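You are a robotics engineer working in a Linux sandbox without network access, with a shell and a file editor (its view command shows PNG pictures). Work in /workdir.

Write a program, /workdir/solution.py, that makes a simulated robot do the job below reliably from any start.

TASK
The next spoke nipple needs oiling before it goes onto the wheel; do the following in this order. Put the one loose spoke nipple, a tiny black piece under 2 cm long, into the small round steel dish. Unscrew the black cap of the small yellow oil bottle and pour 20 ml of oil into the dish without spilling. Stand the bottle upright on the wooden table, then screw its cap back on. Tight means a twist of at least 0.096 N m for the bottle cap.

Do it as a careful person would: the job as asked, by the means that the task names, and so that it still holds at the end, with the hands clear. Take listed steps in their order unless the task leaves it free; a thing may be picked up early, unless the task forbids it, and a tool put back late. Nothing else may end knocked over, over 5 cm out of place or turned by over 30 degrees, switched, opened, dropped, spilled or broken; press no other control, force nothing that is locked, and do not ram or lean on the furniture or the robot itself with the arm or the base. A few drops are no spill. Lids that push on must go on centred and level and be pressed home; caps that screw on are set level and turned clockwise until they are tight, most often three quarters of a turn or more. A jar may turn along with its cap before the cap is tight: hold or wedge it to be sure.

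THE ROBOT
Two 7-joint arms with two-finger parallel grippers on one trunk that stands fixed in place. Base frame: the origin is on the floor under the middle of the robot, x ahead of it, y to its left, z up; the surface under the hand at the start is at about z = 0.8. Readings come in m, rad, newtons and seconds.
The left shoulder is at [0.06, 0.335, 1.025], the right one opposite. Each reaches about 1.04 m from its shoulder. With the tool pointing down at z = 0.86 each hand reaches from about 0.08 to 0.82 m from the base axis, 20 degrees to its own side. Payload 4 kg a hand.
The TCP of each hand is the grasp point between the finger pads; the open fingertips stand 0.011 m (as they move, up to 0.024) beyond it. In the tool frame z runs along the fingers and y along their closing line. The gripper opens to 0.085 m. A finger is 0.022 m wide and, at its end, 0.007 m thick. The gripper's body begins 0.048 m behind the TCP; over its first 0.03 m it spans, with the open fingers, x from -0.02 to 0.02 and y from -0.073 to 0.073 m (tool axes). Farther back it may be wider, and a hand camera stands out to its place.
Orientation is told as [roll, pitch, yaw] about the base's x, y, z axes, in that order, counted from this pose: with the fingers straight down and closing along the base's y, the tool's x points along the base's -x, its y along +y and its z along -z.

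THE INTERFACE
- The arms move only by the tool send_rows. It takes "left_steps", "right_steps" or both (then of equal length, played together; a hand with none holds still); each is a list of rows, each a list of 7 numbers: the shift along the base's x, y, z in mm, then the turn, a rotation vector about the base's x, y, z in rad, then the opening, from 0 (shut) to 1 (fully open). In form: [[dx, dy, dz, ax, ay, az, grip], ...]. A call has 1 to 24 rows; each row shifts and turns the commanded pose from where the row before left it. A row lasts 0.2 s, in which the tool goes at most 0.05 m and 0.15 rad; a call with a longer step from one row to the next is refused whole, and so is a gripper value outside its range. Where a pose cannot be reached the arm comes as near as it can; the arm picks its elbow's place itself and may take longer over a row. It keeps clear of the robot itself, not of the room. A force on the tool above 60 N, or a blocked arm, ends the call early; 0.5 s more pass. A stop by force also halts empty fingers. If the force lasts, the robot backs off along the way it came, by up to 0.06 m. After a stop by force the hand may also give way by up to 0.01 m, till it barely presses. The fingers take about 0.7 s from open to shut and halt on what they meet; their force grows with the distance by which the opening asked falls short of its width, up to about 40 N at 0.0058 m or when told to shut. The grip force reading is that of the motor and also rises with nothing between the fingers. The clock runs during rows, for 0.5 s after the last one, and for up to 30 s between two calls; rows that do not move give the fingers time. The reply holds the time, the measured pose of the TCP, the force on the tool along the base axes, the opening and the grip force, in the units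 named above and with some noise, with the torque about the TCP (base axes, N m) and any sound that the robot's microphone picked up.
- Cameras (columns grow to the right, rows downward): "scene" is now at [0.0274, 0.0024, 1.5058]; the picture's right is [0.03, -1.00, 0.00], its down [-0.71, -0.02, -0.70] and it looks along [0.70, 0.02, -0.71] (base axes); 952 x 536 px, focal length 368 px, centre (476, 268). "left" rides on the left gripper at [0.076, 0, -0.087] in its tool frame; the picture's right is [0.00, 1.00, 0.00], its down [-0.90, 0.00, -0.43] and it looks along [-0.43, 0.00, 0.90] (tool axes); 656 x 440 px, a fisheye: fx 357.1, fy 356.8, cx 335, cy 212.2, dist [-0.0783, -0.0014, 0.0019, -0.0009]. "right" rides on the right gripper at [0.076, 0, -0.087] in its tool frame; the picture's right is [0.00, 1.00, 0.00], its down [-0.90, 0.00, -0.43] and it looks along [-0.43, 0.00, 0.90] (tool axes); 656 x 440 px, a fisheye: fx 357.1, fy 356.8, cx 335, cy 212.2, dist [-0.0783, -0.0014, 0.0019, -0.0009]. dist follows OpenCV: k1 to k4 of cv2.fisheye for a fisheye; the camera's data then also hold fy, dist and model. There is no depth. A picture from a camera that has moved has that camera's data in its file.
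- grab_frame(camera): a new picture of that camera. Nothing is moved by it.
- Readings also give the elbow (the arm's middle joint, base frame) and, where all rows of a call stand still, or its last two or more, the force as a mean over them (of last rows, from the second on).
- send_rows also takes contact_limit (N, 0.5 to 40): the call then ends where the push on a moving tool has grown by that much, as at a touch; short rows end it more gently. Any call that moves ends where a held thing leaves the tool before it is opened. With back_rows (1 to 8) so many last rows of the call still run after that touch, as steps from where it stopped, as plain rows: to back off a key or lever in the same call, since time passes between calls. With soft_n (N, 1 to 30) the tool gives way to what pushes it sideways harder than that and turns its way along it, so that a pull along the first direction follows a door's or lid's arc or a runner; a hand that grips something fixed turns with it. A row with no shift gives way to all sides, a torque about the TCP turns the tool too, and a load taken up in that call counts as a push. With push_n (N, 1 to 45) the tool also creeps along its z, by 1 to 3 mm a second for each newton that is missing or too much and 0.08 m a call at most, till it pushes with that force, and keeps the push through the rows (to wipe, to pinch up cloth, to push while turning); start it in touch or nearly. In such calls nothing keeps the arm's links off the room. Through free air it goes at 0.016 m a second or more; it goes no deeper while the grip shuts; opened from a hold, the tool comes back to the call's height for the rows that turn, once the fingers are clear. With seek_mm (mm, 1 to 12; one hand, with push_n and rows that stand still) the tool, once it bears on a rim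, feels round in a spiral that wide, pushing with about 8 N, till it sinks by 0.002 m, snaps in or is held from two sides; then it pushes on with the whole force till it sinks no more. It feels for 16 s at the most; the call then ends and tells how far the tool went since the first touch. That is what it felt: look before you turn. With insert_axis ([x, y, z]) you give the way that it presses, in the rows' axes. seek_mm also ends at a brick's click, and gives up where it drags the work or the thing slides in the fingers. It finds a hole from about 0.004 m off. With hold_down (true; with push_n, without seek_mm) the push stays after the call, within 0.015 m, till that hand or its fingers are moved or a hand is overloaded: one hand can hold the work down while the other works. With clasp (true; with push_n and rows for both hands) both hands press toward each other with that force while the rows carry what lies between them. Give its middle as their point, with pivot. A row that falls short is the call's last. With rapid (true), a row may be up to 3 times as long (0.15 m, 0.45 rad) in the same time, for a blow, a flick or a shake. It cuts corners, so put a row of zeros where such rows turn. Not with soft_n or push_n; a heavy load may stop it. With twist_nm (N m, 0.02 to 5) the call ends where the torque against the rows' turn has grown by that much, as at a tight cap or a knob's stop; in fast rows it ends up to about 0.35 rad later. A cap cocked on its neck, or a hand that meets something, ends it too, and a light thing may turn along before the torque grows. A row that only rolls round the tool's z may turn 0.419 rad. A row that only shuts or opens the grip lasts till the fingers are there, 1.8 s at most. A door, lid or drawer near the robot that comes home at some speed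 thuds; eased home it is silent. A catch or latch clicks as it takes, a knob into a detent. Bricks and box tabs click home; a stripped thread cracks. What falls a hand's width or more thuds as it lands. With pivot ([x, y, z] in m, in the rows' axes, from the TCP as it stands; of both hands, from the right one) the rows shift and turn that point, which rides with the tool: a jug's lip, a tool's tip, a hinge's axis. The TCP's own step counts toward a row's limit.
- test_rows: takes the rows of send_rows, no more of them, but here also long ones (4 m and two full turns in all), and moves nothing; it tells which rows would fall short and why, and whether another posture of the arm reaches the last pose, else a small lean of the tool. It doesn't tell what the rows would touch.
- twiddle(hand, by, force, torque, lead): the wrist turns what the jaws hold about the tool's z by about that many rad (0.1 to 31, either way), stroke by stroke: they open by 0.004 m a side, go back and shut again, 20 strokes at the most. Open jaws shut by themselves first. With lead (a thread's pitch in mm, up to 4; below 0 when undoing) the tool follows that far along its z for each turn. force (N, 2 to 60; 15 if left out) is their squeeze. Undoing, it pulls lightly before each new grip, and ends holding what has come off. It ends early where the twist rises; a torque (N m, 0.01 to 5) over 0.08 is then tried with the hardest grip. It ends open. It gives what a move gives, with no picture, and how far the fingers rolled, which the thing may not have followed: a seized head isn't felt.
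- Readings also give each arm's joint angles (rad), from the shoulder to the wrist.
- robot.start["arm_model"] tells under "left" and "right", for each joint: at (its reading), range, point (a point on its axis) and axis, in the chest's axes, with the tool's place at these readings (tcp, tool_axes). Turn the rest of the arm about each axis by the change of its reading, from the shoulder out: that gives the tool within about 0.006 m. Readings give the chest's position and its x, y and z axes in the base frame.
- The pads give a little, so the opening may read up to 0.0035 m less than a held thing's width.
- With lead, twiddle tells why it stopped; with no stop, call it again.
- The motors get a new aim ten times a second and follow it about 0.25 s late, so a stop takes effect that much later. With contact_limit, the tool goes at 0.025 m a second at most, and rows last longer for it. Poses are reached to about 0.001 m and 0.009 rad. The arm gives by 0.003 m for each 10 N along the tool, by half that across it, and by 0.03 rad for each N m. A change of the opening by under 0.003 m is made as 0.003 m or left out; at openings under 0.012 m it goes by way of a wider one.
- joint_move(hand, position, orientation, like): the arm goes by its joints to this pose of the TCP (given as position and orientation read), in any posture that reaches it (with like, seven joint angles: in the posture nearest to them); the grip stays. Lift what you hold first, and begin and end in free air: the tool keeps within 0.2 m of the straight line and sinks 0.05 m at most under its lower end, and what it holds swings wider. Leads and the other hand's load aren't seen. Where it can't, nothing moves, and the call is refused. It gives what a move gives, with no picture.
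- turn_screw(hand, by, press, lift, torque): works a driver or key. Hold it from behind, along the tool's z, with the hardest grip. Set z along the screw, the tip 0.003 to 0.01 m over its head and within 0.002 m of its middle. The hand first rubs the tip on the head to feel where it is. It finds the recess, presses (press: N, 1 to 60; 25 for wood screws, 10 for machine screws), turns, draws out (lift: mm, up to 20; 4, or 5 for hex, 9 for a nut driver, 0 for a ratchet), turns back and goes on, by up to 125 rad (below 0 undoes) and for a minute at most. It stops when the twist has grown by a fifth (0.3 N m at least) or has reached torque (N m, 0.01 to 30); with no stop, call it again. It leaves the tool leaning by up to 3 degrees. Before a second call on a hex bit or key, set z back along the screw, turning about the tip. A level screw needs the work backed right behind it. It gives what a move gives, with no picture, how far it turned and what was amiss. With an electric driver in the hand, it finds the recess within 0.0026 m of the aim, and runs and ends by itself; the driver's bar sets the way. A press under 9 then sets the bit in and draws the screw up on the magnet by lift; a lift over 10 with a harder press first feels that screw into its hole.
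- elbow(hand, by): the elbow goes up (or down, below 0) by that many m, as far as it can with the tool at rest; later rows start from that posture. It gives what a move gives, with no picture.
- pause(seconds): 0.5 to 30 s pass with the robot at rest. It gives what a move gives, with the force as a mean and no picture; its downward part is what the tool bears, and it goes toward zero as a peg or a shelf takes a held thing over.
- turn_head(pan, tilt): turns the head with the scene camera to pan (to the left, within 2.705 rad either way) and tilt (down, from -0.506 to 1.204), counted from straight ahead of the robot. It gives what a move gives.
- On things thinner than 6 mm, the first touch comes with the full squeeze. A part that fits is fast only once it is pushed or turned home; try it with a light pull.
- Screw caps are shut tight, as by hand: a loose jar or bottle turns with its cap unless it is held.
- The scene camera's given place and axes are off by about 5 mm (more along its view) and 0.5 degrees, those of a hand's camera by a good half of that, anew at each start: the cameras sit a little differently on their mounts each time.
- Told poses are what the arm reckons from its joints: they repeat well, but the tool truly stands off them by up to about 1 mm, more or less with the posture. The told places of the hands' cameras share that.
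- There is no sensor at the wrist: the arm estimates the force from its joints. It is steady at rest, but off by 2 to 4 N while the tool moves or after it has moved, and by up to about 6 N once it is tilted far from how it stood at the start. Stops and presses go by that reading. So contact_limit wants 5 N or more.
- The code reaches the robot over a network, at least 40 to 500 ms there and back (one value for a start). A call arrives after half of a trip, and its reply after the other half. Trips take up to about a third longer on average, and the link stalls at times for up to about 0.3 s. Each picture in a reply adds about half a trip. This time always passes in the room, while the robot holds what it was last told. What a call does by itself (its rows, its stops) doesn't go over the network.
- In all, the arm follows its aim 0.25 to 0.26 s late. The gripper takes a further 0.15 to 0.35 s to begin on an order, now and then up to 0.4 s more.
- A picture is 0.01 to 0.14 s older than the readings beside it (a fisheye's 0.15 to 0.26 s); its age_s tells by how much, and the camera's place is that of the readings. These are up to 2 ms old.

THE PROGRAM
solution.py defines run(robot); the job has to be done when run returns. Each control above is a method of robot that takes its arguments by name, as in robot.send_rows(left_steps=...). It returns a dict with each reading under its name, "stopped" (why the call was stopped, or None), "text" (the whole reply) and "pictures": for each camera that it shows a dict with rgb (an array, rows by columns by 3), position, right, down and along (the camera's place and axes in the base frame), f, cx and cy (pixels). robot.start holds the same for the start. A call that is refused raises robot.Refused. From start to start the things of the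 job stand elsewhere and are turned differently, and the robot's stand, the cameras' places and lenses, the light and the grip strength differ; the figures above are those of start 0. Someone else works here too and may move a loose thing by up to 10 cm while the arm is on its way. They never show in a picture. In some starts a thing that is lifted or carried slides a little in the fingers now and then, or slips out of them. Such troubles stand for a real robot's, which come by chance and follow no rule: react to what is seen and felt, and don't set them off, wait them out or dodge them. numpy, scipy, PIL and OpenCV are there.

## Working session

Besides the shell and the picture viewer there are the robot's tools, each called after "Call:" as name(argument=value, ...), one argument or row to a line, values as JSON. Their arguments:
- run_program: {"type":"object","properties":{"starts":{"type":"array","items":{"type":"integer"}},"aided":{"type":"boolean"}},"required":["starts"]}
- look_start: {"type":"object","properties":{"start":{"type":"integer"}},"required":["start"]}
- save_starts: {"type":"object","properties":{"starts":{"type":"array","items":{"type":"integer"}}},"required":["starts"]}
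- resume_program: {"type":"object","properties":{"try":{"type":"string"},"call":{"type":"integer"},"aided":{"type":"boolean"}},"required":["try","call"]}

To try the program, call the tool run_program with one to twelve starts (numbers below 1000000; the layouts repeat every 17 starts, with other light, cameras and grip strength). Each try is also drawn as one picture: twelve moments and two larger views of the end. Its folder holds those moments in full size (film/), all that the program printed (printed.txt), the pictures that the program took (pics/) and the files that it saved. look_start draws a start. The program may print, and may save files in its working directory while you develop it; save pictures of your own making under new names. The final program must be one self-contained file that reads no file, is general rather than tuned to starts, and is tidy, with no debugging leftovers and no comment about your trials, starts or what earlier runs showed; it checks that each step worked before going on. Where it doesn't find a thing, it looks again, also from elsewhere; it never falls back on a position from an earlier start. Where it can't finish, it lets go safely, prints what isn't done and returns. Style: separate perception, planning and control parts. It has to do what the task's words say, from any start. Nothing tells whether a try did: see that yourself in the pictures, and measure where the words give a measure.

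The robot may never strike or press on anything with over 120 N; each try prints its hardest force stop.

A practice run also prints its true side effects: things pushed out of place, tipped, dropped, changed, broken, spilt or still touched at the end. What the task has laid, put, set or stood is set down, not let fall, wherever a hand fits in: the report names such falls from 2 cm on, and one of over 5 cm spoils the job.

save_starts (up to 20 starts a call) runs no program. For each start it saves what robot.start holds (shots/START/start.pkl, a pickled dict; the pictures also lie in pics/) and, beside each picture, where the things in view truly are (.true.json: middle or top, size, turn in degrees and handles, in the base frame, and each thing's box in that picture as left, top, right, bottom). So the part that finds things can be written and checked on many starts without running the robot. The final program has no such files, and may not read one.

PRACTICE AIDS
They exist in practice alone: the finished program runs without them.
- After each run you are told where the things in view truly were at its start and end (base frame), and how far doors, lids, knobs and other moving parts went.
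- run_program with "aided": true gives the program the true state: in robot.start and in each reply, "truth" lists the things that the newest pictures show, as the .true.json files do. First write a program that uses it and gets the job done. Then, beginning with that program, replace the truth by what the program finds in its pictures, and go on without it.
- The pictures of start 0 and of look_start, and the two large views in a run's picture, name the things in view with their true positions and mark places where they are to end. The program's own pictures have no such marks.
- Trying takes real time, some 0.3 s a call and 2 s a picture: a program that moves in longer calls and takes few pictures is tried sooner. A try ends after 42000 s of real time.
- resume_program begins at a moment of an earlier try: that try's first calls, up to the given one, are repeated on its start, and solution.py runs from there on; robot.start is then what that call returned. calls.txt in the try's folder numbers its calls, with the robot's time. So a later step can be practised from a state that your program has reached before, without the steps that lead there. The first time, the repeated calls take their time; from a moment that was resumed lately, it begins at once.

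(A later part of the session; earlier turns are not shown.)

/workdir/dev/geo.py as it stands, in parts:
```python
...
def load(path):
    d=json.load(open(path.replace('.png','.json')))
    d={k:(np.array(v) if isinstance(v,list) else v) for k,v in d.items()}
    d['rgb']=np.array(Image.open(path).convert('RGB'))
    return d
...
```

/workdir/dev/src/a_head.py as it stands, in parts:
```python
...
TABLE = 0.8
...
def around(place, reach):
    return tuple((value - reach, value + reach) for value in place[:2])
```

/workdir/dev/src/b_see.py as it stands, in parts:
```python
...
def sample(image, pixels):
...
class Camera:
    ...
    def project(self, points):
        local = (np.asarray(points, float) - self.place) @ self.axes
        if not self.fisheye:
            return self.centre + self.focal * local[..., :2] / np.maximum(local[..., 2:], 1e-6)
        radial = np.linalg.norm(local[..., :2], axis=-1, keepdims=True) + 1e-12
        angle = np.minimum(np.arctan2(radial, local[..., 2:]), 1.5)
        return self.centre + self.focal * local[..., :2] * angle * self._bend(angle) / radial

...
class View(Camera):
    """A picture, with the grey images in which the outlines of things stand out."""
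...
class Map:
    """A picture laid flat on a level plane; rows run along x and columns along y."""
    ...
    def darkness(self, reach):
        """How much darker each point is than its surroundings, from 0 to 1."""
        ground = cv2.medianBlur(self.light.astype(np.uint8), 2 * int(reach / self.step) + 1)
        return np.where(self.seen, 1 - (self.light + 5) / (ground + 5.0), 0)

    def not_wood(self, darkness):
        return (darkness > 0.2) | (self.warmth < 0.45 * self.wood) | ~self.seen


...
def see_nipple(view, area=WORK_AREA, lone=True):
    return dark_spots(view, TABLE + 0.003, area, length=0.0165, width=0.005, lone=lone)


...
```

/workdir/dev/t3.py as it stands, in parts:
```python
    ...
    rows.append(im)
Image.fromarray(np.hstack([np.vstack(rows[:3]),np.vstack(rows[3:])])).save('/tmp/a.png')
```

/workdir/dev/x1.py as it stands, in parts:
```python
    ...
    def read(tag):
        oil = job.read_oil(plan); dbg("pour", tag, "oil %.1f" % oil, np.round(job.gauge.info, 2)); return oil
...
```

```bash
cd /workdir/dev; cat src/e_job.py; cat build.py; cat chk.py; cat ed.py
```

```text
# ======================================================================================
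# The job
# ======================================================================================

CLEAR_SCORE = {"nipple": 0.3, "dish": 0.45, "bottle": 0.6}
OIL_WANTED = 20.0
FIRST_DOSE = 10.5
TIGHTENING = 0.2
THREAD_PITCH = 2.5
DRY_ROLL = np.radians(65)
GREATEST_ROLL = np.radians(140)


class Job:
    """The steps of the job. Each begins from what the hands hold and see, so it can be tried again."""

    def __init__(self, robot):
        self.rig = Rig(robot)
        self.left, self.right = Hand(self.rig, "left"), Hand(self.rig, "right")
        pictures = robot.start["pictures"]
        self.views = [hand.view(pictures[hand.name]) for hand in (self.left, self.right)]
        self.free = np.concatenate([bare_wood(view) for view in self.views])
        self.views.append(View(pictures["scene"]))
        self.places = {}
        self.nipple_lifted, self.capped = False, True
        self.bottle = self.cap = None
        self.spot = self.seated_cap_top = None
        self.gauge, self.oil, self.roll = None, 0.0, DRY_ROLL

    # ---------------------------------------------------------------- finding things

    def see(self, thing, view, area=WORK_AREA, lone=True):
        if thing == "bottle":
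            return see_bottle(view, area, self.capped)
        if thing == "dish":
            return see_dish(view, area)
        return see_nipple(view, area, lone)

    def likely_places(self, thing, hand):
        """Where a thing was last seen, then where it shows in new pictures from one lookout after another."""
        if thing in self.places:
            yield self.places[thing]
        for lookout in (None,) + LOOKOUTS[hand.name]:
            if lookout:
                hand.rise()
                hand.move(from_above(at_height(lookout, 1.06), hand=hand.name))
                self.views = [hand.look(), View(self.rig.picture("scene"))]
            elif thing in self.places:
                self.views = [self.left.look(), self.right.look(), View(self.rig.picture("scene"))]
            for sighting in agree([s for view in self.views for s in self.see(thing, view)])[:2]:
                if sighting.score > 0.35:
                    yield sighting.place

    def roughly(self, thing, hand):
        """The best known place of a thing."""
        for place in self.likely_places(thing, hand):
            self.places[thing] = place
            return place
        raise Setback(f"the {thing} is nowhere to be seen")

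    def locate(self, thing, hand, go_near):
        """Takes the hand to each likely place of a thing till its camera shows the thing clearly."""
        for place in self.likely_places(thing, hand):
            go_near(place)
            sighting = self.sight(thing, hand.look(), place)
            if sighting:
                return sighting
        raise Setback(f"the {thing} is nowhere to be seen")

    def sight(self, thing, view, near):
        """Notes and gives a clear sighting of a thing near a place, or None."""
        sightings = self.see(thing, view, around(near, 0.16))
        dbg("sight", thing, sightings[:2], truth(self.rig, thing)) #DBG
        if not sightings or sightings[0].score < CLEAR_SCORE[thing]:
            return None
        self.places[thing] = sightings[0].place
        return sightings[0]

    def confirm(self, thing, view):
        """Sights a thing once more, where it was seen just before."""
        place = self.places[thing]
        sightings = self.see(thing, view, around(place, 0.07), lone=False)
        dbg("confirm", thing, sightings[:2], truth(self.rig, thing)) #DBG
        for sighting in sightings:
            if apart(sighting.place, place) < 0.012 and sighting.score > 0.6 * CLEAR_SCORE[thing]:
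                self.places[thing] = sighting.place
                return sighting
        raise Setback(f"the {thing} is no longer where it was")

    def follow_dish(self, view):
        """The dish's rim, near where it was seen just before."""
        dish = fit_dish(view, self.places["dish"], slide=9)
        dbg("follow dish", dish) #DBG
        if dish.score < 0.3:
            raise Setback("the dish is no longer where it was")
        self.places["dish"] = dish.place
        return dish.place

    def park(self, hand):
        hand.rise()
        hand.move(parked(hand.name))

    def get_ready(self):
        """Brings both arms into the postures that leave their wrists most room."""
        for hand in (self.left, self.right):
            hand.rise(1.04)
            hand.take_posture(parked(hand.name), PARKED_JOINTS[hand.name])

    def fly(self, pose, **options):
        """Takes the right hand to a pose, over the dish, and over the bottle if that stands near the way."""
        start, over = self.right.pose, []
        if apart(start.place, pose.place) > 0.012:
            near = apart_from_line(self.places["bottle"], start.place, pose.place) < 0.10
            height = CLEAR_HEIGHT if near else LOW_HEIGHT
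            over = [raised(end, height - end.place[2]) for end in (start, pose) if end.place[2] < height - 0.005]
        self.right.move(*over, pose, **options)

    # ---------------------------------------------------------------- the nipple

    def put_nipple_in_dish(self):
        nipple, dish = self.roughly("nipple", self.right), self.roughly("dish", self.right)
        if min(apart([nipple, dish], self.roughly("bottle", self.left))) < 0.10:
            self.park(self.right)
            self.bring_bottle_to_work_spot(keep_off=(nipple, dish))
            self.let_go_of_bottle()
            self.park(self.left)
        if not self.right.holding:
            if self.nipple_lifted and self.nipple_lies_in_dish():
                return
            self.pick_up_nipple()
        self.lay_nipple_in_dish()
        if not self.nipple_lies_in_dish():
            raise Setback("the nipple is not in the dish")

    def pick_up_nipple(self):
        hand = self.right
        nipple = self.locate("nipple", hand, lambda place: self.fly(from_above(at_height(place, CLEAR_HEIGHT))))
        for height in (0.05, 0.018):
            yaw = pinch_yaw(nipple, self.places["dish"])
            self.fly(tips_at(at_height(nipple.place, TABLE + height), yaw), opening=0.28)
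            nipple = self.confirm("nipple", hand.look())
        grasp = tips_at(at_height(nipple.place, TABLE), yaw)
        hand.settle(raised(grasp, 0.008))
        if not hand.feel_down(grasp.place[2] - 0.006, grasp.place[2]):
            raise Setback("the fingers did not meet the table")
        hand.move(raised(hand.pose, 0.001))
        if not 0.0025 < hand.grip(0.0) < 0.018:
            hand.grip(0.28)
            raise Setback("the fingers missed the nipple")
        self.nipple_lifted = True
        hand.rise(LOW_HEIGHT, speed=0.1)

    def sight_dish(self):
        """The dish, from where the right hand's camera sees all of it past the fingers."""
        def go_near(place):
            self.fly(from_above(at_height(place, TABLE + 0.085) + [0.02, 0, 0]), speed=0.15)

        return self.locate("dish", self.right, go_near).place

    def lay_nipple_in_dish(self):
        hand = self.right
        dish = self.sight_dish()
        if apart(hand.pose.place, dish) > 0.04:
            dish = self.sight_dish()
        floor = tips_at(dish - 0.012 * UP)
        hand.move(raised(floor, 0.03), speed=0.1)
        dish = self.follow_dish(hand.look())
        if not hand.holding:
            raise Setback("the nipple has slipped out")
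        floor = tips_at(dish - 0.012 * UP)
        hand.move(raised(floor, 0.006), speed=0.08)
        if not hand.feel_down(floor.place[2] - 0.012, floor.place[2]):
            raise Setback("the fingers did not meet the dish's floor")
        hand.move(raised(hand.pose, 0.001))
        hand.grip(0.25)
        hand.rise(LOW_HEIGHT, speed=0.1)

    def nipple_lies_in_dish(self):
        self.right.opening = 1.0
        dish = self.sight_dish()
        return shows_nipple_in_dish(self.right.newest_view, dish)

    # ---------------------------------------------------------------- the bottle

    def back_off_left(self):
        """Takes the open left hand back along its fingers and up."""
        hand = self.left
        if hand.pose.place[2] < SIDE_GRIP_HEIGHT + 0.04:
            hand.move(Pose(hand.pose.place - 0.07 * hand.pose.axes[:, 2], hand.pose.axes), speed=0.12, opening=1.0)
        hand.rise()

    def let_go_of_bottle(self):
        self.left.grip(1.0)
        self.bottle = None
        self.back_off_left()

    def take_bottle(self):
        hand, dish = self.left, self.places["dish"]

        def go_near(place):
            self.back_off_left()
            hand.move(from_the_side(place, side_yaw(place, dish)[0], back=0.12, up=0.08), opening=1.0)

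        bottle = self.locate("bottle", hand, go_near)
        yaw = side_yaw(bottle.place, dish)[0]
        hand.move(from_the_side(bottle.place, yaw, back=0.12, up=0.08), from_the_side(bottle.place, yaw, back=0.06))
        bottle = self.confirm("bottle", hand.look())
        hand.move(from_the_side(bottle.place, yaw), speed=0.1)
        self.close_on_bottle(yaw)

    def close_on_bottle(self, yaw):
        """With the open fingers round the standing bottle: centres them on it and shuts them."""
        hand = self.left
        bottle = fit_standing_bottle(hand.look(), self.places["bottle"], self.capped, doubt=0.006)
        dbg("close on", bottle, truth(self.rig, "bottle")) #DBG
        if bottle.score < 0.5:
            raise Setback("the bottle is not between the fingers")
        grasp = from_the_side(bottle.place, yaw)
        if np.linalg.norm(grasp.place - hand.pose.place) > 0.0012:
            hand.settle(grasp)
        if abs(hand.grip(0.0) - 2 * BOTTLE_RADIUS) > 0.005:
            hand.grip(1.0)
            raise Setback("the fingers missed the bottle")
        view = hand.look()
        self.places["bottle"] = foot = fit_standing_bottle(view, bottle.place, self.capped).place
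        self.bottle = Held.standing(foot, hand.pose)
        if self.capped and self.seated_cap_top is None:
            self.seated_cap_top = measure_cap_top(view, foot)
            dbg("seated", self.seated_cap_top) #DBG

    def check_bottle(self):
        """Measures anew how the bottle sits in the left hand."""
        if not self.left.holding:
            raise Setback("the bottle has slipped out")
        held, score = fit_held_bottle(self.left.look(), self.left.pose, self.bottle, self.capped)
        dbg("held bottle", held.foot * 1000, held.axis, round(score, 2), truth_held(self.rig, self.left.pose, "bottle")) #DBG
        if score > 0.45:
            self.bottle = held

    def stand_bottle_at(self, spot):
        """Carries the bottle to a spot, sets it down, lets it stand free and takes hold of it again."""
        hand = self.left
        yaw = side_yaw(spot, self.places["dish"])[0]
        axes = facing(yaw, SIDE_LEAN)
        hand.move(upright(self.bottle, axes, at_height(spot, TABLE + 0.035)), speed=0.15, rate=0.5)
        self.check_bottle()
        down = upright(self.bottle, axes, at_height(spot, TABLE))
        hand.move(raised(down, 0.006), speed=0.1)
        if not hand.feel_down(down.place[2] - 0.012, down.place[2]):
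            raise Setback("the bottle did not meet the table")
        self.places["bottle"], self.bottle = spot, None
        hand.grip(0.8)
        self.close_on_bottle(yaw)

    def bring_bottle_to_work_spot(self, keep_off):
        if not self.left.holding:
            self.take_bottle()
        foot = self.bottle.in_base(self.left.pose)[0]
        self.spot = at_height(work_spot(foot, self.places["dish"], self.free, keep_off), TABLE)
        dbg("spot", self.spot) #DBG
        if np.linalg.norm(self.spot - foot) > 0.003:
            self.left.rise(SIDE_GRIP_HEIGHT + 0.035, speed=0.1)
            self.stand_bottle_at(self.spot)

    def stand_bottle(self):
        SAVE[0] = None #DBG
        if not self.left.holding:
            self.take_bottle()
        elif self.bottle.in_base(self.left.pose)[0][2] > TABLE + 0.002:
            self.stand_bottle_at(self.spot)

    # ---------------------------------------------------------------- the cap

    def over_neck(self, height):
        """A pose of the right hand from which its camera sees the neck past the fingers."""
        return from_above(at_height(self.places["bottle"], TABLE + height) + [0.012, 0, 0])

    def sight_neck(self):
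        """The bottle's foot as the right hand's camera sees it."""
        bottle = fit_standing_bottle(self.right.look(), self.places["bottle"], self.capped, doubt=0.004)
        dbg("neck", bottle, "left says", self.places["bottle"], truth(self.rig, "bottle")) #DBG
        return bottle.place if bottle.score > 0.45 else self.places["bottle"]

    def around_cap(self):
        """Puts the open right fingers round the cap on the bottle."""
        hand = self.right
        hand.rise()
        hand.move(self.over_neck(0.17), self.over_neck(0.14), opening=0.42)
        grasp = from_above(at_height(self.sight_neck(), TABLE + CAP_TOP + 0.009))
        hand.move(raised(grasp, 0.022), speed=0.1)
        hand.settle(grasp)

    def unscrew_cap(self):
        hand = self.right
        if not self.left.holding and apart(hand.pose.place, PARKED["right"]) > 0.02:
            self.park(hand)
        self.bring_bottle_to_work_spot(keep_off=(self.places["dish"],))
        dbg_hook(self, "before") #DBG
        self.around_cap()
        self.twist_cap_off()

    def twist_cap_off(self):
        hand = self.right
        for _ in range(3):
            hand.twiddle(-12, force=30, torque=0.6, lead=-THREAD_PITCH)
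            if hand.holding:
                break
        else:
            raise Setback("the cap has not come off")
        self.cap = Held.standing(hand.pose.place - (CAP_HEIGHT + 0.009) * UP, hand.pose)
        hand.rise(speed=0.08)
        hand.unwind()
        self.capped = False
        view, foot = self.left.look(), self.places["bottle"]
        if fit_standing_bottle(view, foot, False).score < fit_standing_bottle(view, foot, True).score:
            self.capped = True
            raise Setback("the cap is still on the bottle")

    def check_cap(self, view):
        """Measures anew how the cap sits in the right hand."""
        if not self.right.holding:
            raise Setback("the cap has slipped out")
        held, score = fit_held_cap(view, self.right.pose, self.cap)
        dbg("held cap", held.foot * 1000, held.axis, round(score, 2), truth_held(self.rig, self.right.pose, "cap")) #DBG
        if score > 0.5:
            self.cap = held

    def carry_cap(self, pose):
        hand = self.right
        hand.rise()
        *through, _ = past_the_dish(hand.pose.place, pose.place, self.places["dish"])
        hand.move(*(from_above(place) for place in through), pose)

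    def set_cap_on_neck(self):
        hand = self.right
        self.check_cap(hand.look())
        self.carry_cap(self.over_neck(0.17))
        hand.move(self.over_neck(0.14))
        on_rim = upright(self.cap, hand.pose.axes, at_height(self.sight_neck(), TABLE + NECK_TOP))
        hand.move(raised(on_rim, 0.008), speed=0.1)
        hand.settle(raised(on_rim, 0.003))
        dbg("above", truth(self.rig, "cap", True), truth(self.rig, "bottle")) #DBG
        rim = on_rim.place[2]
        hand.feel_down(rim - 0.014, rim)
        dbg("sunk", rim - hand.pose.place[2], truth(self.rig, "cap", True)) #DBG
        if hand.pose.place[2] > rim - 0.004:
            hand.send([[0] * 6] * 2, push_n=8, seek_mm=4)
            dbg("sought", rim - hand.pose.place[2], truth(self.rig, "cap", True)) #DBG
        if hand.pose.place[2] > rim - 0.004:
            raise Setback("the cap does not go over the neck")
        self.capped = True

    def screw_cap_on(self):
        hand = self.right
        if not self.left.holding:
            self.take_bottle()
        if self.capped:
            self.around_cap()
        else:
            self.set_cap_on_neck()
        for _ in range(5):
            rolled, why = hand.twiddle(12, force=20, torque=TIGHTENING, lead=THREAD_PITCH)
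            if rolled < 0.25 and "twist" in why:
                break
        else:
            raise Setback("the cap does not get tight")
        hand.grip(0.42)
        hand.rise()
        hand.unwind()
        proud = measure_cap_top(self.left.look(), self.places["bottle"]) - self.seated_cap_top
        dbg("proud", proud, truth(self.rig, "cap")) #DBG
        if proud > 0.0015:
            self.around_cap()
            self.twist_cap_off()
            raise Setback("the cap has stuck before it was home")

    # ---------------------------------------------------------------- the oil

    def stand_by(self, plan):
        """A pose of the right hand over its lookout that leaves the left hand all the room it needs."""
        place = at_height(plan.lookout.place, STAND_BY_HEIGHT)
        place[1] = min(place[1], self.spot[1] - 0.14, self.left.pose.place[1] - 0.10)
        return from_above(place, plan.yaw - np.pi / 2)

    def approach_dish(self, dish):
        """Brings the upright bottle beside the dish, and the right hand's camera to look into it."""
        plan = Pouring(dish)
        self.carry_cap(self.stand_by(plan))
        self.left.rise(SIDE_GRIP_HEIGHT + 0.04, speed=0.1)
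        self.left.move(plan.beside(self.bottle), speed=0.12, rate=0.4)
        self.right.move(raised(plan.lookout, STAND_BY_HEIGHT - plan.lookout.place[2]), plan.lookout)

    def pour_oil(self):
        left, right = self.left, self.right
        SAVE[0] = self if WEIGH else None #DBG
        if not left.holding:
            self.take_bottle()
        plan = Pouring(self.locate("dish", right, self.approach_dish).place)
        if apart(right.pose.place, plan.lookout.place) > 0.01:
            plan = Pouring(self.locate("dish", right, self.approach_dish).place)
        self.check_cap(right.newest_view)
        self.check_bottle()
        self.gauge = self.gauge or Gauge(right.newest_view, plan.dish)
        left.move(plan.pose(self.bottle, np.radians(20)), speed=0.1, rate=0.4)
        try:
            self.meter_oil(plan)
        finally:
            if left.holding:
                self.tip(plan, np.radians(20), rate=0.7)
            right.move(raised(right.pose, STAND_BY_HEIGHT - right.pose.place[2]), self.stand_by(plan))

    def tip(self, plan, roll, rate):
        """Rolls the bottle about its lip, to this angle from upright."""
        now = -turn_between(facing(plan.yaw, SIDE_LEAN), self.left.pose.axes) @ self.left.pose.axes[:, 2]
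        count = int(abs(roll - now) / (rate * ROW_TIME)) + 1
        self.left.follow([plan.pose(self.bottle, angle) for angle in np.linspace(now, roll, count + 1)[1:]])

    def look_into_dish(self, plan):
        """A new picture for the gauge, the dish's rim in it, and what may hide parts of the dish."""
        view = self.right.look()
        plan.dish = self.follow_dish(view)
        return view, plan.dish, bottle_and_fingers(self.left.pose, self.bottle)

    def tip_further(self, plan, by, rate, seconds):
        if self.roll + by > GREATEST_ROLL:
            raise Setback("the bottle gives no more oil")
        self.roll += by
        self.tip(plan, self.roll, rate)
        if seconds:
            self.rig.call("pause", seconds=seconds)

    def oil_at_rest(self, plan):
        """Stops the flow, waits for the oil to calm and gauges it."""
        self.tip(plan, self.roll - np.radians(18), rate=0.4)
        for _ in range(4):
            self.rig.call("pause", seconds=3)
            sight = self.look_into_dish(plan)
            colour, level = self.gauge.by_colour(*sight), self.gauge.by_level(*sight)
            dbg("rest %.2f" % np.degrees(self.roll), "oil %.1f %.1f" % (colour, level), np.round(self.gauge.info, 3)) #DBG
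            if level > colour - 4.5:
                break
        return (colour + np.clip(level, colour - 4.5, colour + 4.5)) / 2

    def meter_oil(self, plan):
        """Tips the bottle till most of the oil has run, then adds what is missing in small doses."""
        if dbg_dry(self, plan): return #DBG
        while self.oil < FIRST_DOSE:
            step, wait = (3, 0) if self.oil < 0.1 else (1, 0.8)
            self.tip_further(plan, np.radians(step), rate=0.4, seconds=wait)
            self.oil = self.gauge.by_colour(*self.look_into_dish(plan))
            dbg("pour %.1f" % np.degrees(self.roll), "oil %.1f" % self.oil, np.round(self.gauge.info, 2)) #DBG
        self.rig.call("pause", seconds=2.5)
        self.oil = self.oil_at_rest(plan)
        while self.oil < OIL_WANTED - 0.8:
            self.tip_further(plan, further_roll(self.roll, OIL_WANTED - self.oil), rate=0.12, seconds=4)
            self.oil = self.oil_at_rest(plan)

    # ---------------------------------------------------------------- the whole

    def put_cap_down(self):
        """Stands the cap on bare wood."""
        hand = self.right
        free = self.free[np.all([apart(self.free, self.places[thing]) > 0.12 for thing in ("dish", "bottle")], 0)]
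        spot = free[np.argmin(apart(free, PARKED["right"]))]
        down = upright(self.cap, from_above(spot).axes, spot)
        self.carry_cap(raised(down, CLEAR_HEIGHT - down.place[2]))
        hand.move(raised(down, 0.012))
        hand.feel_down(down.place[2] - 0.01, down.place[2])
        hand.grip(0.42)
        self.places["cap"] = spot

    def clear_hands(self):
        """Lets go of all that is held, on the table, and takes both hands away."""
        if self.left.holding:
            self.stand_bottle()
        if self.right.holding and not self.capped:
            self.put_cap_down()
        self.right.grip(0.42)
        self.right.rise()
        self.let_go_of_bottle()
        self.park(self.right)
        dbg_hook(self, "after") #DBG


def tried(step, attempts=5):
    """Does a step, again after each setback; tells whether it worked in the end."""
    for _ in range(attempts):
        try:
            dbg("STEP", step.__name__) #DBG
            step()
            return True
        except Setback as setback:
            dbg("SETBACK", setback) #DBG
            print(f"Setback: {setback}.")
    return False


def run(robot):
    job = Job(robot)
    dbg_resume(job) #DBG
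    steps = (("put the nipple into the dish", job.put_nipple_in_dish),
             ("unscrew the cap", job.unscrew_cap),
             ("pour the oil", job.pour_oil),
             ("stand the bottle on the table", job.stand_bottle),
             ("screw the cap back on", job.screw_cap_on))
    tried(job.get_ready, attempts=2)
    undone = []
    for name, step in steps:
        if (undone and job.capped) or not tried(step):
            undone.append(name)
    if not tried(job.clear_hands):
        undone.append("take the hands clear")
    print(f"Not done: {'; '.join(undone)}." if undone else f"Done, with about {job.oil:.0f} ml of oil in the dish.")
import sys,glob
src=''.join(open(f).read() for f in sorted(glob.glob('/workdir/dev/src/*.py')))
if sys.argv[1]=='final':
    src=''.join(l for l in src.splitlines(True) if '#DBG' not in l)
else:
    src+=open('/workdir/dev/dbg.py').read()+'\nDRY=0\nWEIGH=0\n'+''.join((open(a).read() if a.endswith('.py') else a)+'\n' for a in sys.argv[2:])
compile(src,'s','exec')
open('/workdir/solution.py','w').write(src)
print(len(src.splitlines()),'lines')
import sys,glob,re,numpy as np
for r in sorted(glob.glob('/workdir/runs/%s*'%sys.argv[1])):
    log=open(r+'/log.txt').read(); o=[r.split('/')[-1]]
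    for th in ('nipple','dish','bottle'):
        T=[np.array(eval(x)) for x in re.findall(r'(?:sight|confirm) %s.*T (\[[^]]*\])'%th,log)]
        d=[np.linalg.norm((a-b)[:2]) for a,b in zip(T,T[1:])]
        if d and max(d)>0.004: o.append('%s MOVED %.0f'%(th,max(d)*1000))
    o.append('cap z '+' '.join(re.findall(r'held cap \[ *\S+ +\S+ +(\d+\.\d)',log)))
    o.append('bot '+' '.join('%.0f,%.0f'%(float(a),float(b)) for a,b in re.findall(r'held bottle \[ *(\S+) +\S+ +([\d.-]+)',log)))
    o.append('sunk '+' '.join('%.0f'%(1000*float(x)) for x in re.findall(r'(?:sunk|sought) (\S+)',log)))
    o.append('tw '+' '.join('%.1f'%float(x) for x in re.findall(r'rolled: (\S+)',log)))
    o.append('proud '+' '.join('%.1f'%(1000*float(x)) for x in re.findall(r'proud (\S+)',log)))
    o+=['oil '+' '.join('%.0f:%s/%s'%(float(a),b,c) for a,b,c in re.findall(r'rest (\S+) oil (\S+) (\S+)',log))] if ' rest ' in log else []
    o.append('n %d'%len(re.findall(r'sight ',log))); o.append('reach %d'%log.count('out of reach'))
    o+=re.findall(r'SETBACK.*',log)[:3]
    print(' | '.join(o))
def sub(f,*pairs):
    f='/workdir/dev/src/'+f if '/' not in f else f
    s=open(f).read()
    for a,b in pairs:
        assert s.count(a)==1,(f,a,s.count(a))
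        s=s.replace(a,b)
    open(f,'w').write(s)
def between(f,a,b,new):
    f='/workdir/dev/src/'+f if '/' not in f else f
    s=open(f).read(); assert s.count(a)==1,(a,s.count(a)); i=s.index(a); j=s.index(b,i+1) if b else len(s)
    open(f,'w').write(s[:i]+new+s[j:])
```

```bash
cd /workdir/dev; cat dbg.py; ls; ls ../runs | tail -40; cat tdet.py; cat geo.py
```

```text
# ---- development only
np.set_printoptions(precision=4, suppress=True, linewidth=220)
_T = {}
SAVE = [None]
_N = {"nipple": "spoke nipple", "dish": "nipple dish", "bottle": "oil bottle", "cap": "bottle cap"}
_S = {"t": 0, "n": 0}
def dbg(*a):
    def f(x):
        if isinstance(x, Sighting): return "<%.4f %.4f %.4f s%.2f>" % (*x.place, x.score)
        if isinstance(x, list): return " ".join(f(q) for q in x)
        if isinstance(x, float): return "%.4f" % x
        return str(x)
    with open("log.txt", "a") as out:
        print("[%3d %5.1f]" % (_S["n"], _S["t"]), *map(f, a), file=out)
def dbg_call(rig, control, arguments, reply):
    _S["n"] += 1
    _S["t"] = reply.get("t", _S["t"])
    for t in reply.get("truth") or []:
        _T[t["name"]] = t
    extra = [l for l in reply["text"].split("\n") if not l.startswith(("left_", "right_", "chest", "head", "t:", "right joints", "left joints")) and l.strip()]
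    if control == "grab_frame" and SAVE[0]:
        import pickle
        pickle.dump((reply["pictures"][arguments["camera"]], {k: v for k, v in rig.readings.items() if k not in ("pictures", "truth", "text", "arm_model")}, SAVE[0].right.mount, SAVE[0].bottle and tuple(SAVE[0].bottle)), open("f%03d_%s.pkl" % (_S["n"], arguments["camera"]), "wb"))
    if control != "grab_frame" and (extra or reply.get("stopped")):
        h = "left" if "left_steps" in arguments or arguments.get("hand") == "left" else "right"
        dbg(control, h, np.array(reply[h + "_position"]), "w", reply[h + "_grip_width"], "q7", reply[h + "_joint angles"][6], " | ".join(extra)[:330].replace("the force on the tool changed by as much as was asked; the commanded pose now lies on the row's line, as far along as the tool got", "TOUCH"))
def truth(rig, thing, full=False):
    t = _T.get(_N[thing])
    return "" if not t else "T %s tilt %s z %s" % (t["centre"], t["tilt"], t["foot_top_z"])
def truth_held(rig, tool, thing):
    t = _T.get(_N[thing])
    return "" if not t else "T centre %s tilt %s" % (((np.array(t["centre"]) - tool.place) @ tool.axes * 1000).round(1), t["tilt"])
def dbg_resume(job):
    pass
def dbg_dry(job, plan):
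    if not DRY:
        return False
    job.tip(plan, np.radians(50), rate=0.4)
    job.gauge.by_colour(*job.look_into_dish(plan))
    job.check_bottle()
    if DRY == 2:
        job.tip(plan, np.radians(20), rate=0.7)
    return True
def dbg_hook(job, when):
    if WEIGH:
        weigh(job, when)
def weigh(job, when):
    r, l = job.right, job.left
    if when == "after":
        r.move(from_above(at_height(job.places["dish"], TABLE + 0.085) + [0.05, 0, 0])); r.look(); dbg("top view")
    S = np.array([_T["lacing table"]["top"][0] - 0.16, _T["lacing table"]["top"][1] - 0.765, 1.0])
    Rw = facing(-1.2)
    if when == "before":
        l.grip(1.0)
    job.around_cap(); home = r.pose
    r.grip(0.0); r.move(raised(home, 0.11), speed=0.1)
    via = [Pose(np.array([0.48, -0.15, 1.02]), Rw), Pose(np.array([0.48, -0.6, 1.02]), Rw), Pose(S, Rw)]
    r.move(*via)
    r.feel_down(0.96, 0.985); on = r.pose
    r.grip(0.6); job.rig.call("pause", seconds=2)
    r.move(Pose(S + [0, 0.03, 0.03], Rw), speed=0.1); v = r.look()
    from PIL import Image
    Image.fromarray(v.rgb.astype(np.uint8)).save("weight_%s.png" % when); dbg("weighed", when, on.place)
    if when == "before":
        r.move(raised(on, 0.03), on, speed=0.1); r.grip(0.0); r.move(via[2], speed=0.1); r.move(via[1], via[0], raised(home, 0.11)); r.move(raised(home, 0.008), speed=0.1)
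        r.feel_down(home.place[2] - 0.01, home.place[2]); r.grip(0.42); r.rise()
        job.close_on_bottle(side_yaw(job.spot, job.places["dish"])[0])
build.py
chk.py
core.py
dbg.py
det.py
e1.py
e2.py
e3.py
e4.py
e5.py
e6.py
ed.py
fing.py
fitbottle.py
fitdish.py
fitdish2.py
g1.py
geo.py
lib0.py
mont.py
plot.py
src
t2.py
t3.py
t4.py
tdet.py
x1.py
003_start2
004_start2
005_start2
006_start2
007_start2
009_start0
009_start3
010_start0
010_start3
011_start0
011_start11
011_start16
011_start4
011_start6
011_start9
012_start19
012_start33
012_start40
013_start35
013_start39
013_start41
013_start44
015_start25
015_start29
015_start30
015_start31
015_start32
015_start41
016_start51
016_start52
016_start53
016_start54
016_start55
016_start56
016_start57
016_start58
016_start59
016_start60
016_start61
016_start62
import pickle,json,time,sys,glob,os
exec(open('/workdir/dev/src/a_head.py').read()+open('/workdir/dev/src/b_see.py').read())
dbg=lambda *a:None
np.set_printoptions(precision=1,suppress=True,linewidth=200)
def pose(d,h): return Pose(np.array(d[h+'_position']),Rotation.from_euler('xyz',d[h+'_orientation']).as_matrix()@TOOL_DOWN)
E={'n':[],'d':[],'b':[]}
for s in sorted(int(os.path.basename(p)) for p in glob.glob('/workdir/shots/*')):
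    d=pickle.load(open(f'/workdir/shots/{s}/start.pkl','rb')); T={}
    for c in ('left','right','scene'):
        for t in json.load(open(f'/workdir/shots/{s}/pics/000_{c}.true.json'))['things']: T[t['name']]=t
    tr={'n':np.array(T['lacing table']['top'])+[-0.133,-0.191,0.002],'d':np.array(T['nipple dish']['centre']),'b':np.array(T['oil bottle']['centre'])}
    t0=time.time(); M={h:measure_mount(d['pictures'][h],pose(d,h)) for h in ('left','right')}
    V=[View(d['pictures'][h],M[h][0]) for h in M]+[View(d['pictures']['scene'])]
    line='%2d q %.2f %.2f'%(s,M['left'][1],M['right'][1])
    for k,f in (('n',see_nipple),('d',see_dish),('b',see_bottle)):
        S=[f(v) for v in V]; line+=' | '+k
        for i,ss in enumerate(S):
            good=[q for q in ss if apart(q.place,tr[k])<0.02]; bad=[q for q in ss if apart(q.place,tr[k])>=0.02]
            line+=' %2d/%2d'%(100*good[0].score if good else 0,100*bad[0].score if bad else 0)
            if good and i<2: E[k].append(apart(good[0].place,tr[k]))
        A=agree(sum(S,[]))
        line+=' OK' if A and apart(A[0].place,tr[k])<0.02 else ' **'
    print(line,'%.1fs'%(time.time()-t0))
for k in E: print(k,np.percentile(E[k],[50,90,100])*1000)
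import numpy as np, json, cv2
from PIL import Image
def load(path):
    d=json.load(open(path.replace('.png','.json')))
    d={k:(np.array(v) if isinstance(v,list) else v) for k,v in d.items()}
    d['rgb']=np.array(Image.open(path).convert('RGB'))
    return d
def project(c,P):
    P=np.asarray(P,float)-c['position']
    x,y,z=P@c['right'],P@c['down'],P@c['along']
    if c.get('model')=='fisheye':
        r=np.hypot(x,y)+1e-12; t=np.arctan2(r,z); k=c['dist']
        td=t*(1+k[0]*t**2+k[1]*t**4+k[2]*t**6+k[3]*t**8)
        return np.stack([c['cx']+c['f']*td*x/r,c['cy']+c['fy']*td*y/r],-1)
    return np.stack([c['cx']+c['f']*x/z,c['cy']+c['f']*y/z],-1)
def ray(c,uv):
    uv=np.asarray(uv,float)
    x=(uv[...,0]-c['cx'])/c['f']; y=(uv[...,1]-c['cy'])/c.get('fy',c['f'])
    if c.get('model')=='fisheye':
        td=np.hypot(x,y)+1e-12; t=td.copy(); k=c['dist']
        for _ in range(10): t=td/(1+k[0]*t**2+k[1]*t**4+k[2]*t**6+k[3]*t**8)
        s=np.sin(t)/td; v=np.stack([x*s,y*s,np.cos(t)],-1)
    else:
        v=np.stack([x,y,np.ones_like(x)],-1); v/=np.linalg.norm(v,axis=-1,keepdims=True)
    return v@np.array([c['right'],c['down'],c['along']])
def sample(img,uv):
    return cv2.remap(img.astype(np.float32),uv[...,0].astype(np.float32),uv[...,1].astype(np.float32),cv2.INTER_LINEAR)
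def ortho(c,ctr,z,half,n):
    g=np.linspace(half,-half,n); X,Y=np.meshgrid(g,g,indexing='ij')
    P=np.stack([ctr[0]+X,ctr[1]+Y,np.full_like(X,z)],-1)
    return sample(c['rgb'],project(c,P))
def circle(ctr,r,z,n=120):
    a=np.linspace(0,2*np.pi,n,endpoint=False)
    return np.stack([ctr[0]+r*np.cos(a),ctr[1]+r*np.sin(a),np.full(n,z)],-1)
```

```bash
cd /workdir/runs; d=$(ls -d 016*58*); ls $d; cat $d/log.txt | cut -c1-220 | sed -n 1,140p
```

```text
calls.txt
film
film.png
log.txt
pics
printed.txt
solution.py
[  0   0.0] mount left [-0.3475  0.9527  0.5689  0.6871  1.1402  0.7106] 1.0000
[  0   0.0] mount right [ 2.0471  2.2949 -1.0658 -0.9245  0.9651 -0.2906] 0.9200
[  0   0.0] STEP get_ready
[  1   5.0] posture left [-0.28  0.14 -0.04  1.59  0.01  1.4   2.58] [0.4194 0.4194 1.08  ]
[  2   7.5] posture right [-0.09  0.12 -0.1   1.62  0.02  1.4   2.63] [ 0.4198 -0.3306  1.0803]
[  2   7.5] STEP put_nipple_in_dish
[  4  11.2] mount right [ 1.9795  1.8115 -1.2497 -0.7929  0.5495 -1.4211] 1.0000
[  4  11.2] sight nipple <0.5578 -0.1218 0.8030 s0.93> <0.6511 -0.2326 0.8030 s0.07> T [0.557, -0.121, 0.803] tilt 83 z [0.797, 0.808]
[  6  13.3] confirm nipple <0.5577 -0.1215 0.8030 s0.95> <0.5795 -0.1453 0.8030 s0.29> T [0.557, -0.121, 0.803] tilt 83 z [0.797, 0.808]
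[  8  14.9] confirm nipple <0.5569 -0.1216 0.8030 s0.91> <0.5811 -0.0937 0.8030 s0.22> T [0.557, -0.121, 0.803] tilt 83 z [0.797, 0.808]
[ 10  18.5] send_rows right [ 0.5564 -0.1216  0.8242] w 0.0237 q7 2.4960 stopped in row 6 (right hand): TOUCH
[ 15  24.6] sight dish <0.4110 -0.1206 0.8201 s0.78> T [0.412, -0.12, 0.811] tilt 0 z [0.8, 0.821]
[ 17  26.5] follow dish <0.4111 -0.1205 0.8198 s0.78>
[ 19  30.2] send_rows right [ 0.4111 -0.1203  0.8324] w 0.0063 q7 2.4230 stopped in row 6 (right hand): TOUCH
[ 24  35.7] sight dish <0.4108 -0.1205 0.8199 s0.88> <0.5088 -0.2204 0.8203 s0.02> T [0.412, -0.12, 0.811] tilt 0 z [0.8, 0.821]
[ 24  35.7] in dish <0.4105 -0.1232 0.8099 s0.95> <0.4406 -0.1347 0.8099 s0.27> <0.4130 -0.1558 0.8099 s0.14>
[ 24  35.7] STEP unscrew_cap
[ 28  43.3] sight bottle <0.5045 0.1840 0.7999 s0.77> T [0.504, 0.184, 0.846] tilt 0 z [0.8, 0.893]
[ 30  45.6] confirm bottle <0.5037 0.1846 0.7994 s0.56> T [0.504, 0.184, 0.846] tilt 0 z [0.8, 0.893]
[ 32  47.7] close on <0.5034 0.1837 0.7982 s0.94> T [0.504, 0.184, 0.846] tilt 0 z [0.8, 0.893]
[ 34  49.8] seated 0.0970
[ 34  49.8] spot [0.47 0.12 0.8 ]
[ 36  53.4] send_rows left [0.4727 0.1277 0.8803] w 0.0192 q7 2.8330 stopped in row 5 (left hand): the held thing left the tool; the commanded pose is now the measured one
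[ 36  53.4] SETBACK the left hand was stopped in row 5 (left hand): the held thing left the tool; the commanded pose is now the measured one
[ 36  53.4] STEP unscrew_cap
[ 36  53.4] spot [0.4721 0.1227 0.8   ]
[ 38  54.3] held bottle [-37.4826   0.8082  18.6589] [ 0.9681  0.     -0.2507] 0.0800 T centre [-35.2   0.3  -7.5] tilt 3
[ 40  58.5] send_rows left [0.4731 0.1223 0.8773] w 0.0141 q7 2.8690 stopped in row 8 (left hand): TOUCH
[ 41  59.8] send_rows left [0.473  0.1224 0.8774] w 0.0141 q7 2.8710 stopped in row 3 (left hand): TOUCH
[ 42  61.1] send_rows left [0.4727 0.1223 0.8774] w 0.0141 q7 2.8710 stopped in row 3 (left hand): TOUCH
[ 44  62.8] close on <0.4721 0.1227 0.8000 s0.00> T [0.475, 0.145, 0.846] tilt 0 z [0.8, 0.893]
[ 44  62.8] SETBACK the bottle is not between the fingers
[ 44  62.8] STEP unscrew_cap
[ 48  67.7] sight bottle <0.4753 0.1449 0.7999 s0.71> T [0.475, 0.145, 0.846] tilt 0 z [0.8, 0.893]
[ 50  70.1] confirm bottle <0.4746 0.1457 0.7995 s0.51> T [0.475, 0.145, 0.846] tilt 0 z [0.8, 0.893]
[ 52  72.2] close on <0.4738 0.1449 0.7981 s0.90> T [0.475, 0.145, 0.846] tilt 0 z [0.8, 0.893]
[ 54  74.9] spot [0.46 0.13 0.8 ]
[ 57  78.0] held bottle [-42.2187   0.232   17.2842] [ 0.9655  0.0033 -0.2603] 0.9600 T centre [ 4.4 -0.1  4. ] tilt 0
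[ 59  81.9] send_rows left [0.4606 0.1358 0.8432] w 0.0363 q7 2.9130 stopped in row 6 (left hand): TOUCH
[ 61  83.4] close on <0.4593 0.1304 0.7981 s0.92> T [0.46, 0.131, 0.846] tilt 0 z [0.8, 0.893]
[ 66  91.2] neck <0.4591 0.1302 0.8000 s0.92> left says [0.4584 0.13   0.7983] T [0.459, 0.13, 0.847] tilt 0 z [0.8, 0.893]
[ 71 132.1] twiddle right [0.4605 0.1294 0.9152] w 0.0178 q7 2.7040 fingers rolled: -6.981 | strokes: 3 | stopped: it has come off its thread and is still held
[ 74 135.8] STEP pour_oil
[ 79 146.7] sight dish <0.4108 -0.1211 0.8204 s0.95> <0.5073 -0.2160 0.8203 s0.12> T [0.412, -0.12, 0.811] tilt 0 z [0.8, 0.821]
[ 79 146.7] held cap [ 0.3074  0.0934 26.238 ] [ 0.    -0.002 -1.   ] 1.0000 T centre [ 0.5  0.5 18. ] tilt 1
[ 80 146.7] held bottle [-41.6226   0.3917  15.7496] [ 0.9632  0.0039 -0.2687] 0.8800 T centre [ 3.9 -0.   3. ] tilt 0
[ 83 151.8] follow dish <0.4109 -0.1210 0.8203 s0.76>
[ 84 151.8] held bottle [-42.5931   0.4281  12.9363] [ 0.9709  0.0084 -0.2392] 0.6400 T centre [2.8 0.1 0.9] tilt 49
[ 86 156.1] STEP stand_bottle
[ 88 159.2] held bottle [-46.8968   0.1338   0.2476] [ 0.9978  0.0062 -0.0664] 0.8600 T centre [ 2.9  0.  -4.6] tilt 10
[ 90 163.0] send_rows left [0.4605 0.1264 0.8465] w 0.0359 q7 2.4210 stopped in row 6 (left hand): TOUCH
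[ 92 164.5] close on <0.4594 0.1318 0.7990 s0.44> T [0.46, 0.132, 0.846] tilt 0 z [0.8, 0.893]
[ 92 164.5] SETBACK the bottle is not between the fingers
[ 92 164.5] STEP stand_bottle
[ 96 169.9] sight bottle <0.4606 0.1320 0.7999 s0.78> T [0.46, 0.132, 0.846] tilt 0 z [0.8, 0.893]
[ 98 172.2] confirm bottle <0.4593 0.1335 0.7997 s0.46> T [0.46, 0.132, 0.846] tilt 0 z [0.8, 0.893]
[100 174.3] close on <0.4592 0.1317 0.7990 s0.56> T [0.46, 0.132, 0.846] tilt 0 z [0.8, 0.893]
[103 177.3] STEP screw_cap_on
[104 177.3] held cap [ 0.333   0.0138 26.3194] [ 0.    -0.002 -1.   ] 1.0000 T centre [ 0.1 -0.1 17.3] tilt 0
[107 183.0] neck <0.4589 0.1314 0.8000 s0.69> left says [0.4586 0.1316 0.799 ] T [0.459, 0.132, 0.847] tilt 0 z [0.8, 0.893]
[109 185.7] above T [0.459, 0.132, 0.906] tilt 0 z [0.897, 0.914] T [0.459, 0.132, 0.847] tilt 0 z [0.8, 0.893]
[110 188.0] sunk 0.0111 T [0.459, 0.132, 0.892] tilt 0 z [0.883, 0.9]
[111 207.0] twiddle right [0.4586 0.1314 0.9065] w 0.0263 q7 -1.2780 fingers rolled: 4.747 | strokes: 3 | stopped: the twist at the wrist rose to the torque asked for
[112 218.6] twiddle right [0.4587 0.1316 0.9065] w 0.0263 q7 -1.3510 fingers rolled: 0.035 | strokes: 2 | stopped: the twist at the wrist rose to the torque asked for
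[116 224.9] proud -0.0006 T [0.459, 0.131, 0.889] tilt 0 z [0.881, 0.897]
[116 224.9] STEP clear_hands
```

```bash
cd /workdir/runs; d=$(ls -d 016*56*); ls $d/pics | head -30; cat $d/log.txt | cut -c1-220 | sed -n 1,32p
```

```text
000_left.json
000_left.png
000_right.json
000_right.png
000_scene.json
000_scene.png
005_right.json
005_right.png
006_left.json
006_left.png
007_right.json
007_right.png
009_scene.json
009_scene.png
011_right.json
011_right.png
013_right.json
013_right.png
014_scene.json
014_scene.png
016_right.json
016_right.png
019_right.json
019_right.png
020_scene.json
020_scene.png
022_right.json
022_right.png
025_right.json
025_right.png
[  0   0.0] mount left [-1.2671  1.1264 -0.7901 -0.6093  0.2595  0.81  ] 0.7400
[  0   0.0] mount right [-1.2684  1.1867  3.0068  0.0577  1.5166  2.6774] 0.9100
[  0   0.0] STEP get_ready
[  1   3.8] posture left [-0.24  0.14  0.01  1.59 -0.    1.4   2.6 ] [0.4194 0.4196 1.0801]
[  2   6.5] posture right [-0.03  0.12 -0.02  1.62  0.    1.4   2.65] [ 0.4197 -0.33    1.0793]
[  2   6.5] STEP put_nipple_in_dish
[  4  10.3] mount right [-0.8374  1.4236  2.7836 -0.0393  1.0374  1.2636] 1.0000
[  4  10.3] sight nipple <0.5583 -0.2213 0.8030 s0.15> <0.6918 -0.0726 0.8030 s0.13> T [0.557, -0.221, 0.803] tilt 83 z [0.797, 0.808]
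[  5  10.3] mount left [-1.1538  1.0693 -0.8266 -0.3062  0.3066  1.713 ] 0.7600
[  9  14.1] sight nipple <0.5583 -0.2207 0.8030 s0.16> <0.6921 -0.0716 0.8030 s0.13> T [0.557, -0.221, 0.803] tilt 83 z [0.797, 0.808]
[ 14  20.2] sight nipple <0.5580 -0.2214 0.8030 s0.25> <0.6900 -0.0724 0.8030 s0.14> T [0.557, -0.221, 0.803] tilt 83 z [0.797, 0.808]
[ 19  27.9] sight nipple <0.5569 -0.2212 0.8030 s0.28> <0.6911 -0.0723 0.8030 s0.13> T [0.557, -0.221, 0.803] tilt 83 z [0.797, 0.808]
[ 24  34.3] sight nipple <0.5582 -0.2214 0.8030 s0.20> <0.6912 -0.3807 0.8030 s0.16> T [0.557, -0.221, 0.803] tilt 83 z [0.797, 0.808]
[ 29  41.2] sight nipple <0.5568 -0.2220 0.8030 s0.19> <0.6899 -0.0722 0.8030 s0.15> T [0.557, -0.221, 0.803] tilt 83 z [0.797, 0.808]
[ 29  41.2] SETBACK the nipple is nowhere to be seen
[ 29  41.2] STEP put_nipple_in_dish
[ 31  42.8] sight nipple <0.6905 -0.0723 0.8030 s0.15> <0.5585 -0.2219 0.8030 s0.12> T [0.557, -0.221, 0.803] tilt 83 z [0.797, 0.808]
[ 32  42.8] mount left [-1.1518  0.8703 -0.7754 -0.2921  0.2721  1.5242] 0.7800
[ 36  46.5] sight nipple <0.6920 -0.3811 0.8030 s0.18> <0.5577 -0.2210 0.8030 s0.12> T [0.557, -0.221, 0.803] tilt 83 z [0.797, 0.808]
[ 41  52.4] sight nipple <0.5583 -0.2218 0.8030 s0.64> <0.6899 -0.0725 0.8030 s0.13> T [0.557, -0.221, 0.803] tilt 83 z [0.797, 0.808]
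[ 43  54.8] confirm nipple <0.5560 -0.2210 0.8030 s0.93> T [0.557, -0.221, 0.803] tilt 83 z [0.797, 0.808]
[ 45  56.6] confirm nipple <0.5560 -0.2208 0.8030 s0.96> <0.6007 -0.2023 0.8030 s0.31> T [0.557, -0.221, 0.803] tilt 83 z [0.797, 0.808]
[ 47  60.7] send_rows right [ 0.5554 -0.2208  0.8236] w 0.0243 q7 2.3700 stopped in row 6 (right hand): TOUCH
[ 52  67.8] sight dish <0.4058 -0.0720 0.8204 s0.80> <0.4672 -0.0006 0.8203 s0.13> T [0.407, -0.072, 0.811] tilt 0 z [0.8, 0.821]
[ 54  69.9] follow dish <0.4058 -0.0720 0.8201 s0.77>
[ 56  73.8] send_rows right [ 0.4053 -0.0715  0.832 ] w 0.0064 q7 2.0160 stopped in row 5 (right hand): TOUCH
[ 61  79.7] sight dish <0.4057 -0.0723 0.8199 s0.70> <0.3917 -0.1430 0.8203 s0.01> T [0.407, -0.072, 0.811] tilt 0 z [0.8, 0.821]
[ 61  79.7] in dish <0.4081 -0.0718 0.8099 s0.62> <0.3771 -0.1042 0.8099 s0.33> <0.4063 -0.1072 0.8099 s0.19>
[ 61  79.7] STEP unscrew_cap
[ 65  88.1] sight bottle <0.5214 0.2600 0.7998 s1.00> T [0.521, 0.261, 0.846] tilt 0 z [0.8, 0.893]
[ 67  91.0] confirm bottle <0.5211 0.2606 0.7994 s0.82> T [0.521, 0.261, 0.846] tilt 0 z [0.8, 0.893]
[ 69  93.4] close on <0.5212 0.2608 0.7994 s0.87> T [0.521, 0.261, 0.846] tilt 0 z [0.8, 0.893]
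```

```bash
cd /workdir/dev; cat > n1.py <<'E'
import sys,glob
exec(open('src/a_head.py').read()+open('src/b_see.py').read())
import geo
from PIL import Image
d=glob.glob('/workdir/runs/016*56')[0]
ims=[]
for n in ('005','011','016','022'):
    p=geo.load(f'{d}/pics/{n}_right.png'); v=View(p)
    m=Map(v,TABLE+0.003,0.001,around([0.557,-0.221],0.04))
    dk=m.darkness(0.0125); nw=m.not_wood(dk)
    rgb=sample(v.rgb,v.project(m.points))
    ims.append(np.concatenate([rgb,np.repeat((dk*255).clip(0,255)[...,None],3,2),np.repeat(nw[...,None]*255,3,2)],0))
    print(n,dk.max(),m.wood,see_nipple(v,around([0.557,-0.221],0.16))[:1])
a=np.concatenate(ims,1); a=cv2.resize(a,None,fx=2,fy=2,interpolation=cv2.INTER_NEAREST)
full=geo.load(f'{d}/pics/005_right.png')['rgb']
o=np.zeros((480,a.shape[1]+656,3)); o[:a.shape[0],:a.shape[1]]=a[:480]; o[:440,a.shape[1]:]=full
Image.fromarray(o.astype(np.uint8)).save('/tmp/a.png')
E
python3 n1.py
```

```text
005 0.794928188981681 0.13154462 [Sighting(place=array([ 0.55550943, -0.22066038,  0.803     ]), score=np.float64(0.18954486055544786), heading=np.float64(3.050520258649181))]
011 0.7919500942887931 0.1320789 [Sighting(place=array([ 0.68766667, -0.37725397,  0.803     ]), score=np.float64(0.17437701690276153), heading=np.float64(2.472152217012422))]
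016 0.8193923611111111 0.13476676 [Sighting(place=array([ 0.55602, -0.22064,  0.803  ]), score=np.float64(0.25125819401808525), heading=np.float64(3.0397791079403826))]
022 0.7661780973451328 0.13318284 [Sighting(place=array([ 0.68698765, -0.37679012,  0.803     ]), score=np.float64(0.19893901929665966), heading=np.float64(2.5103738494437495))]
```

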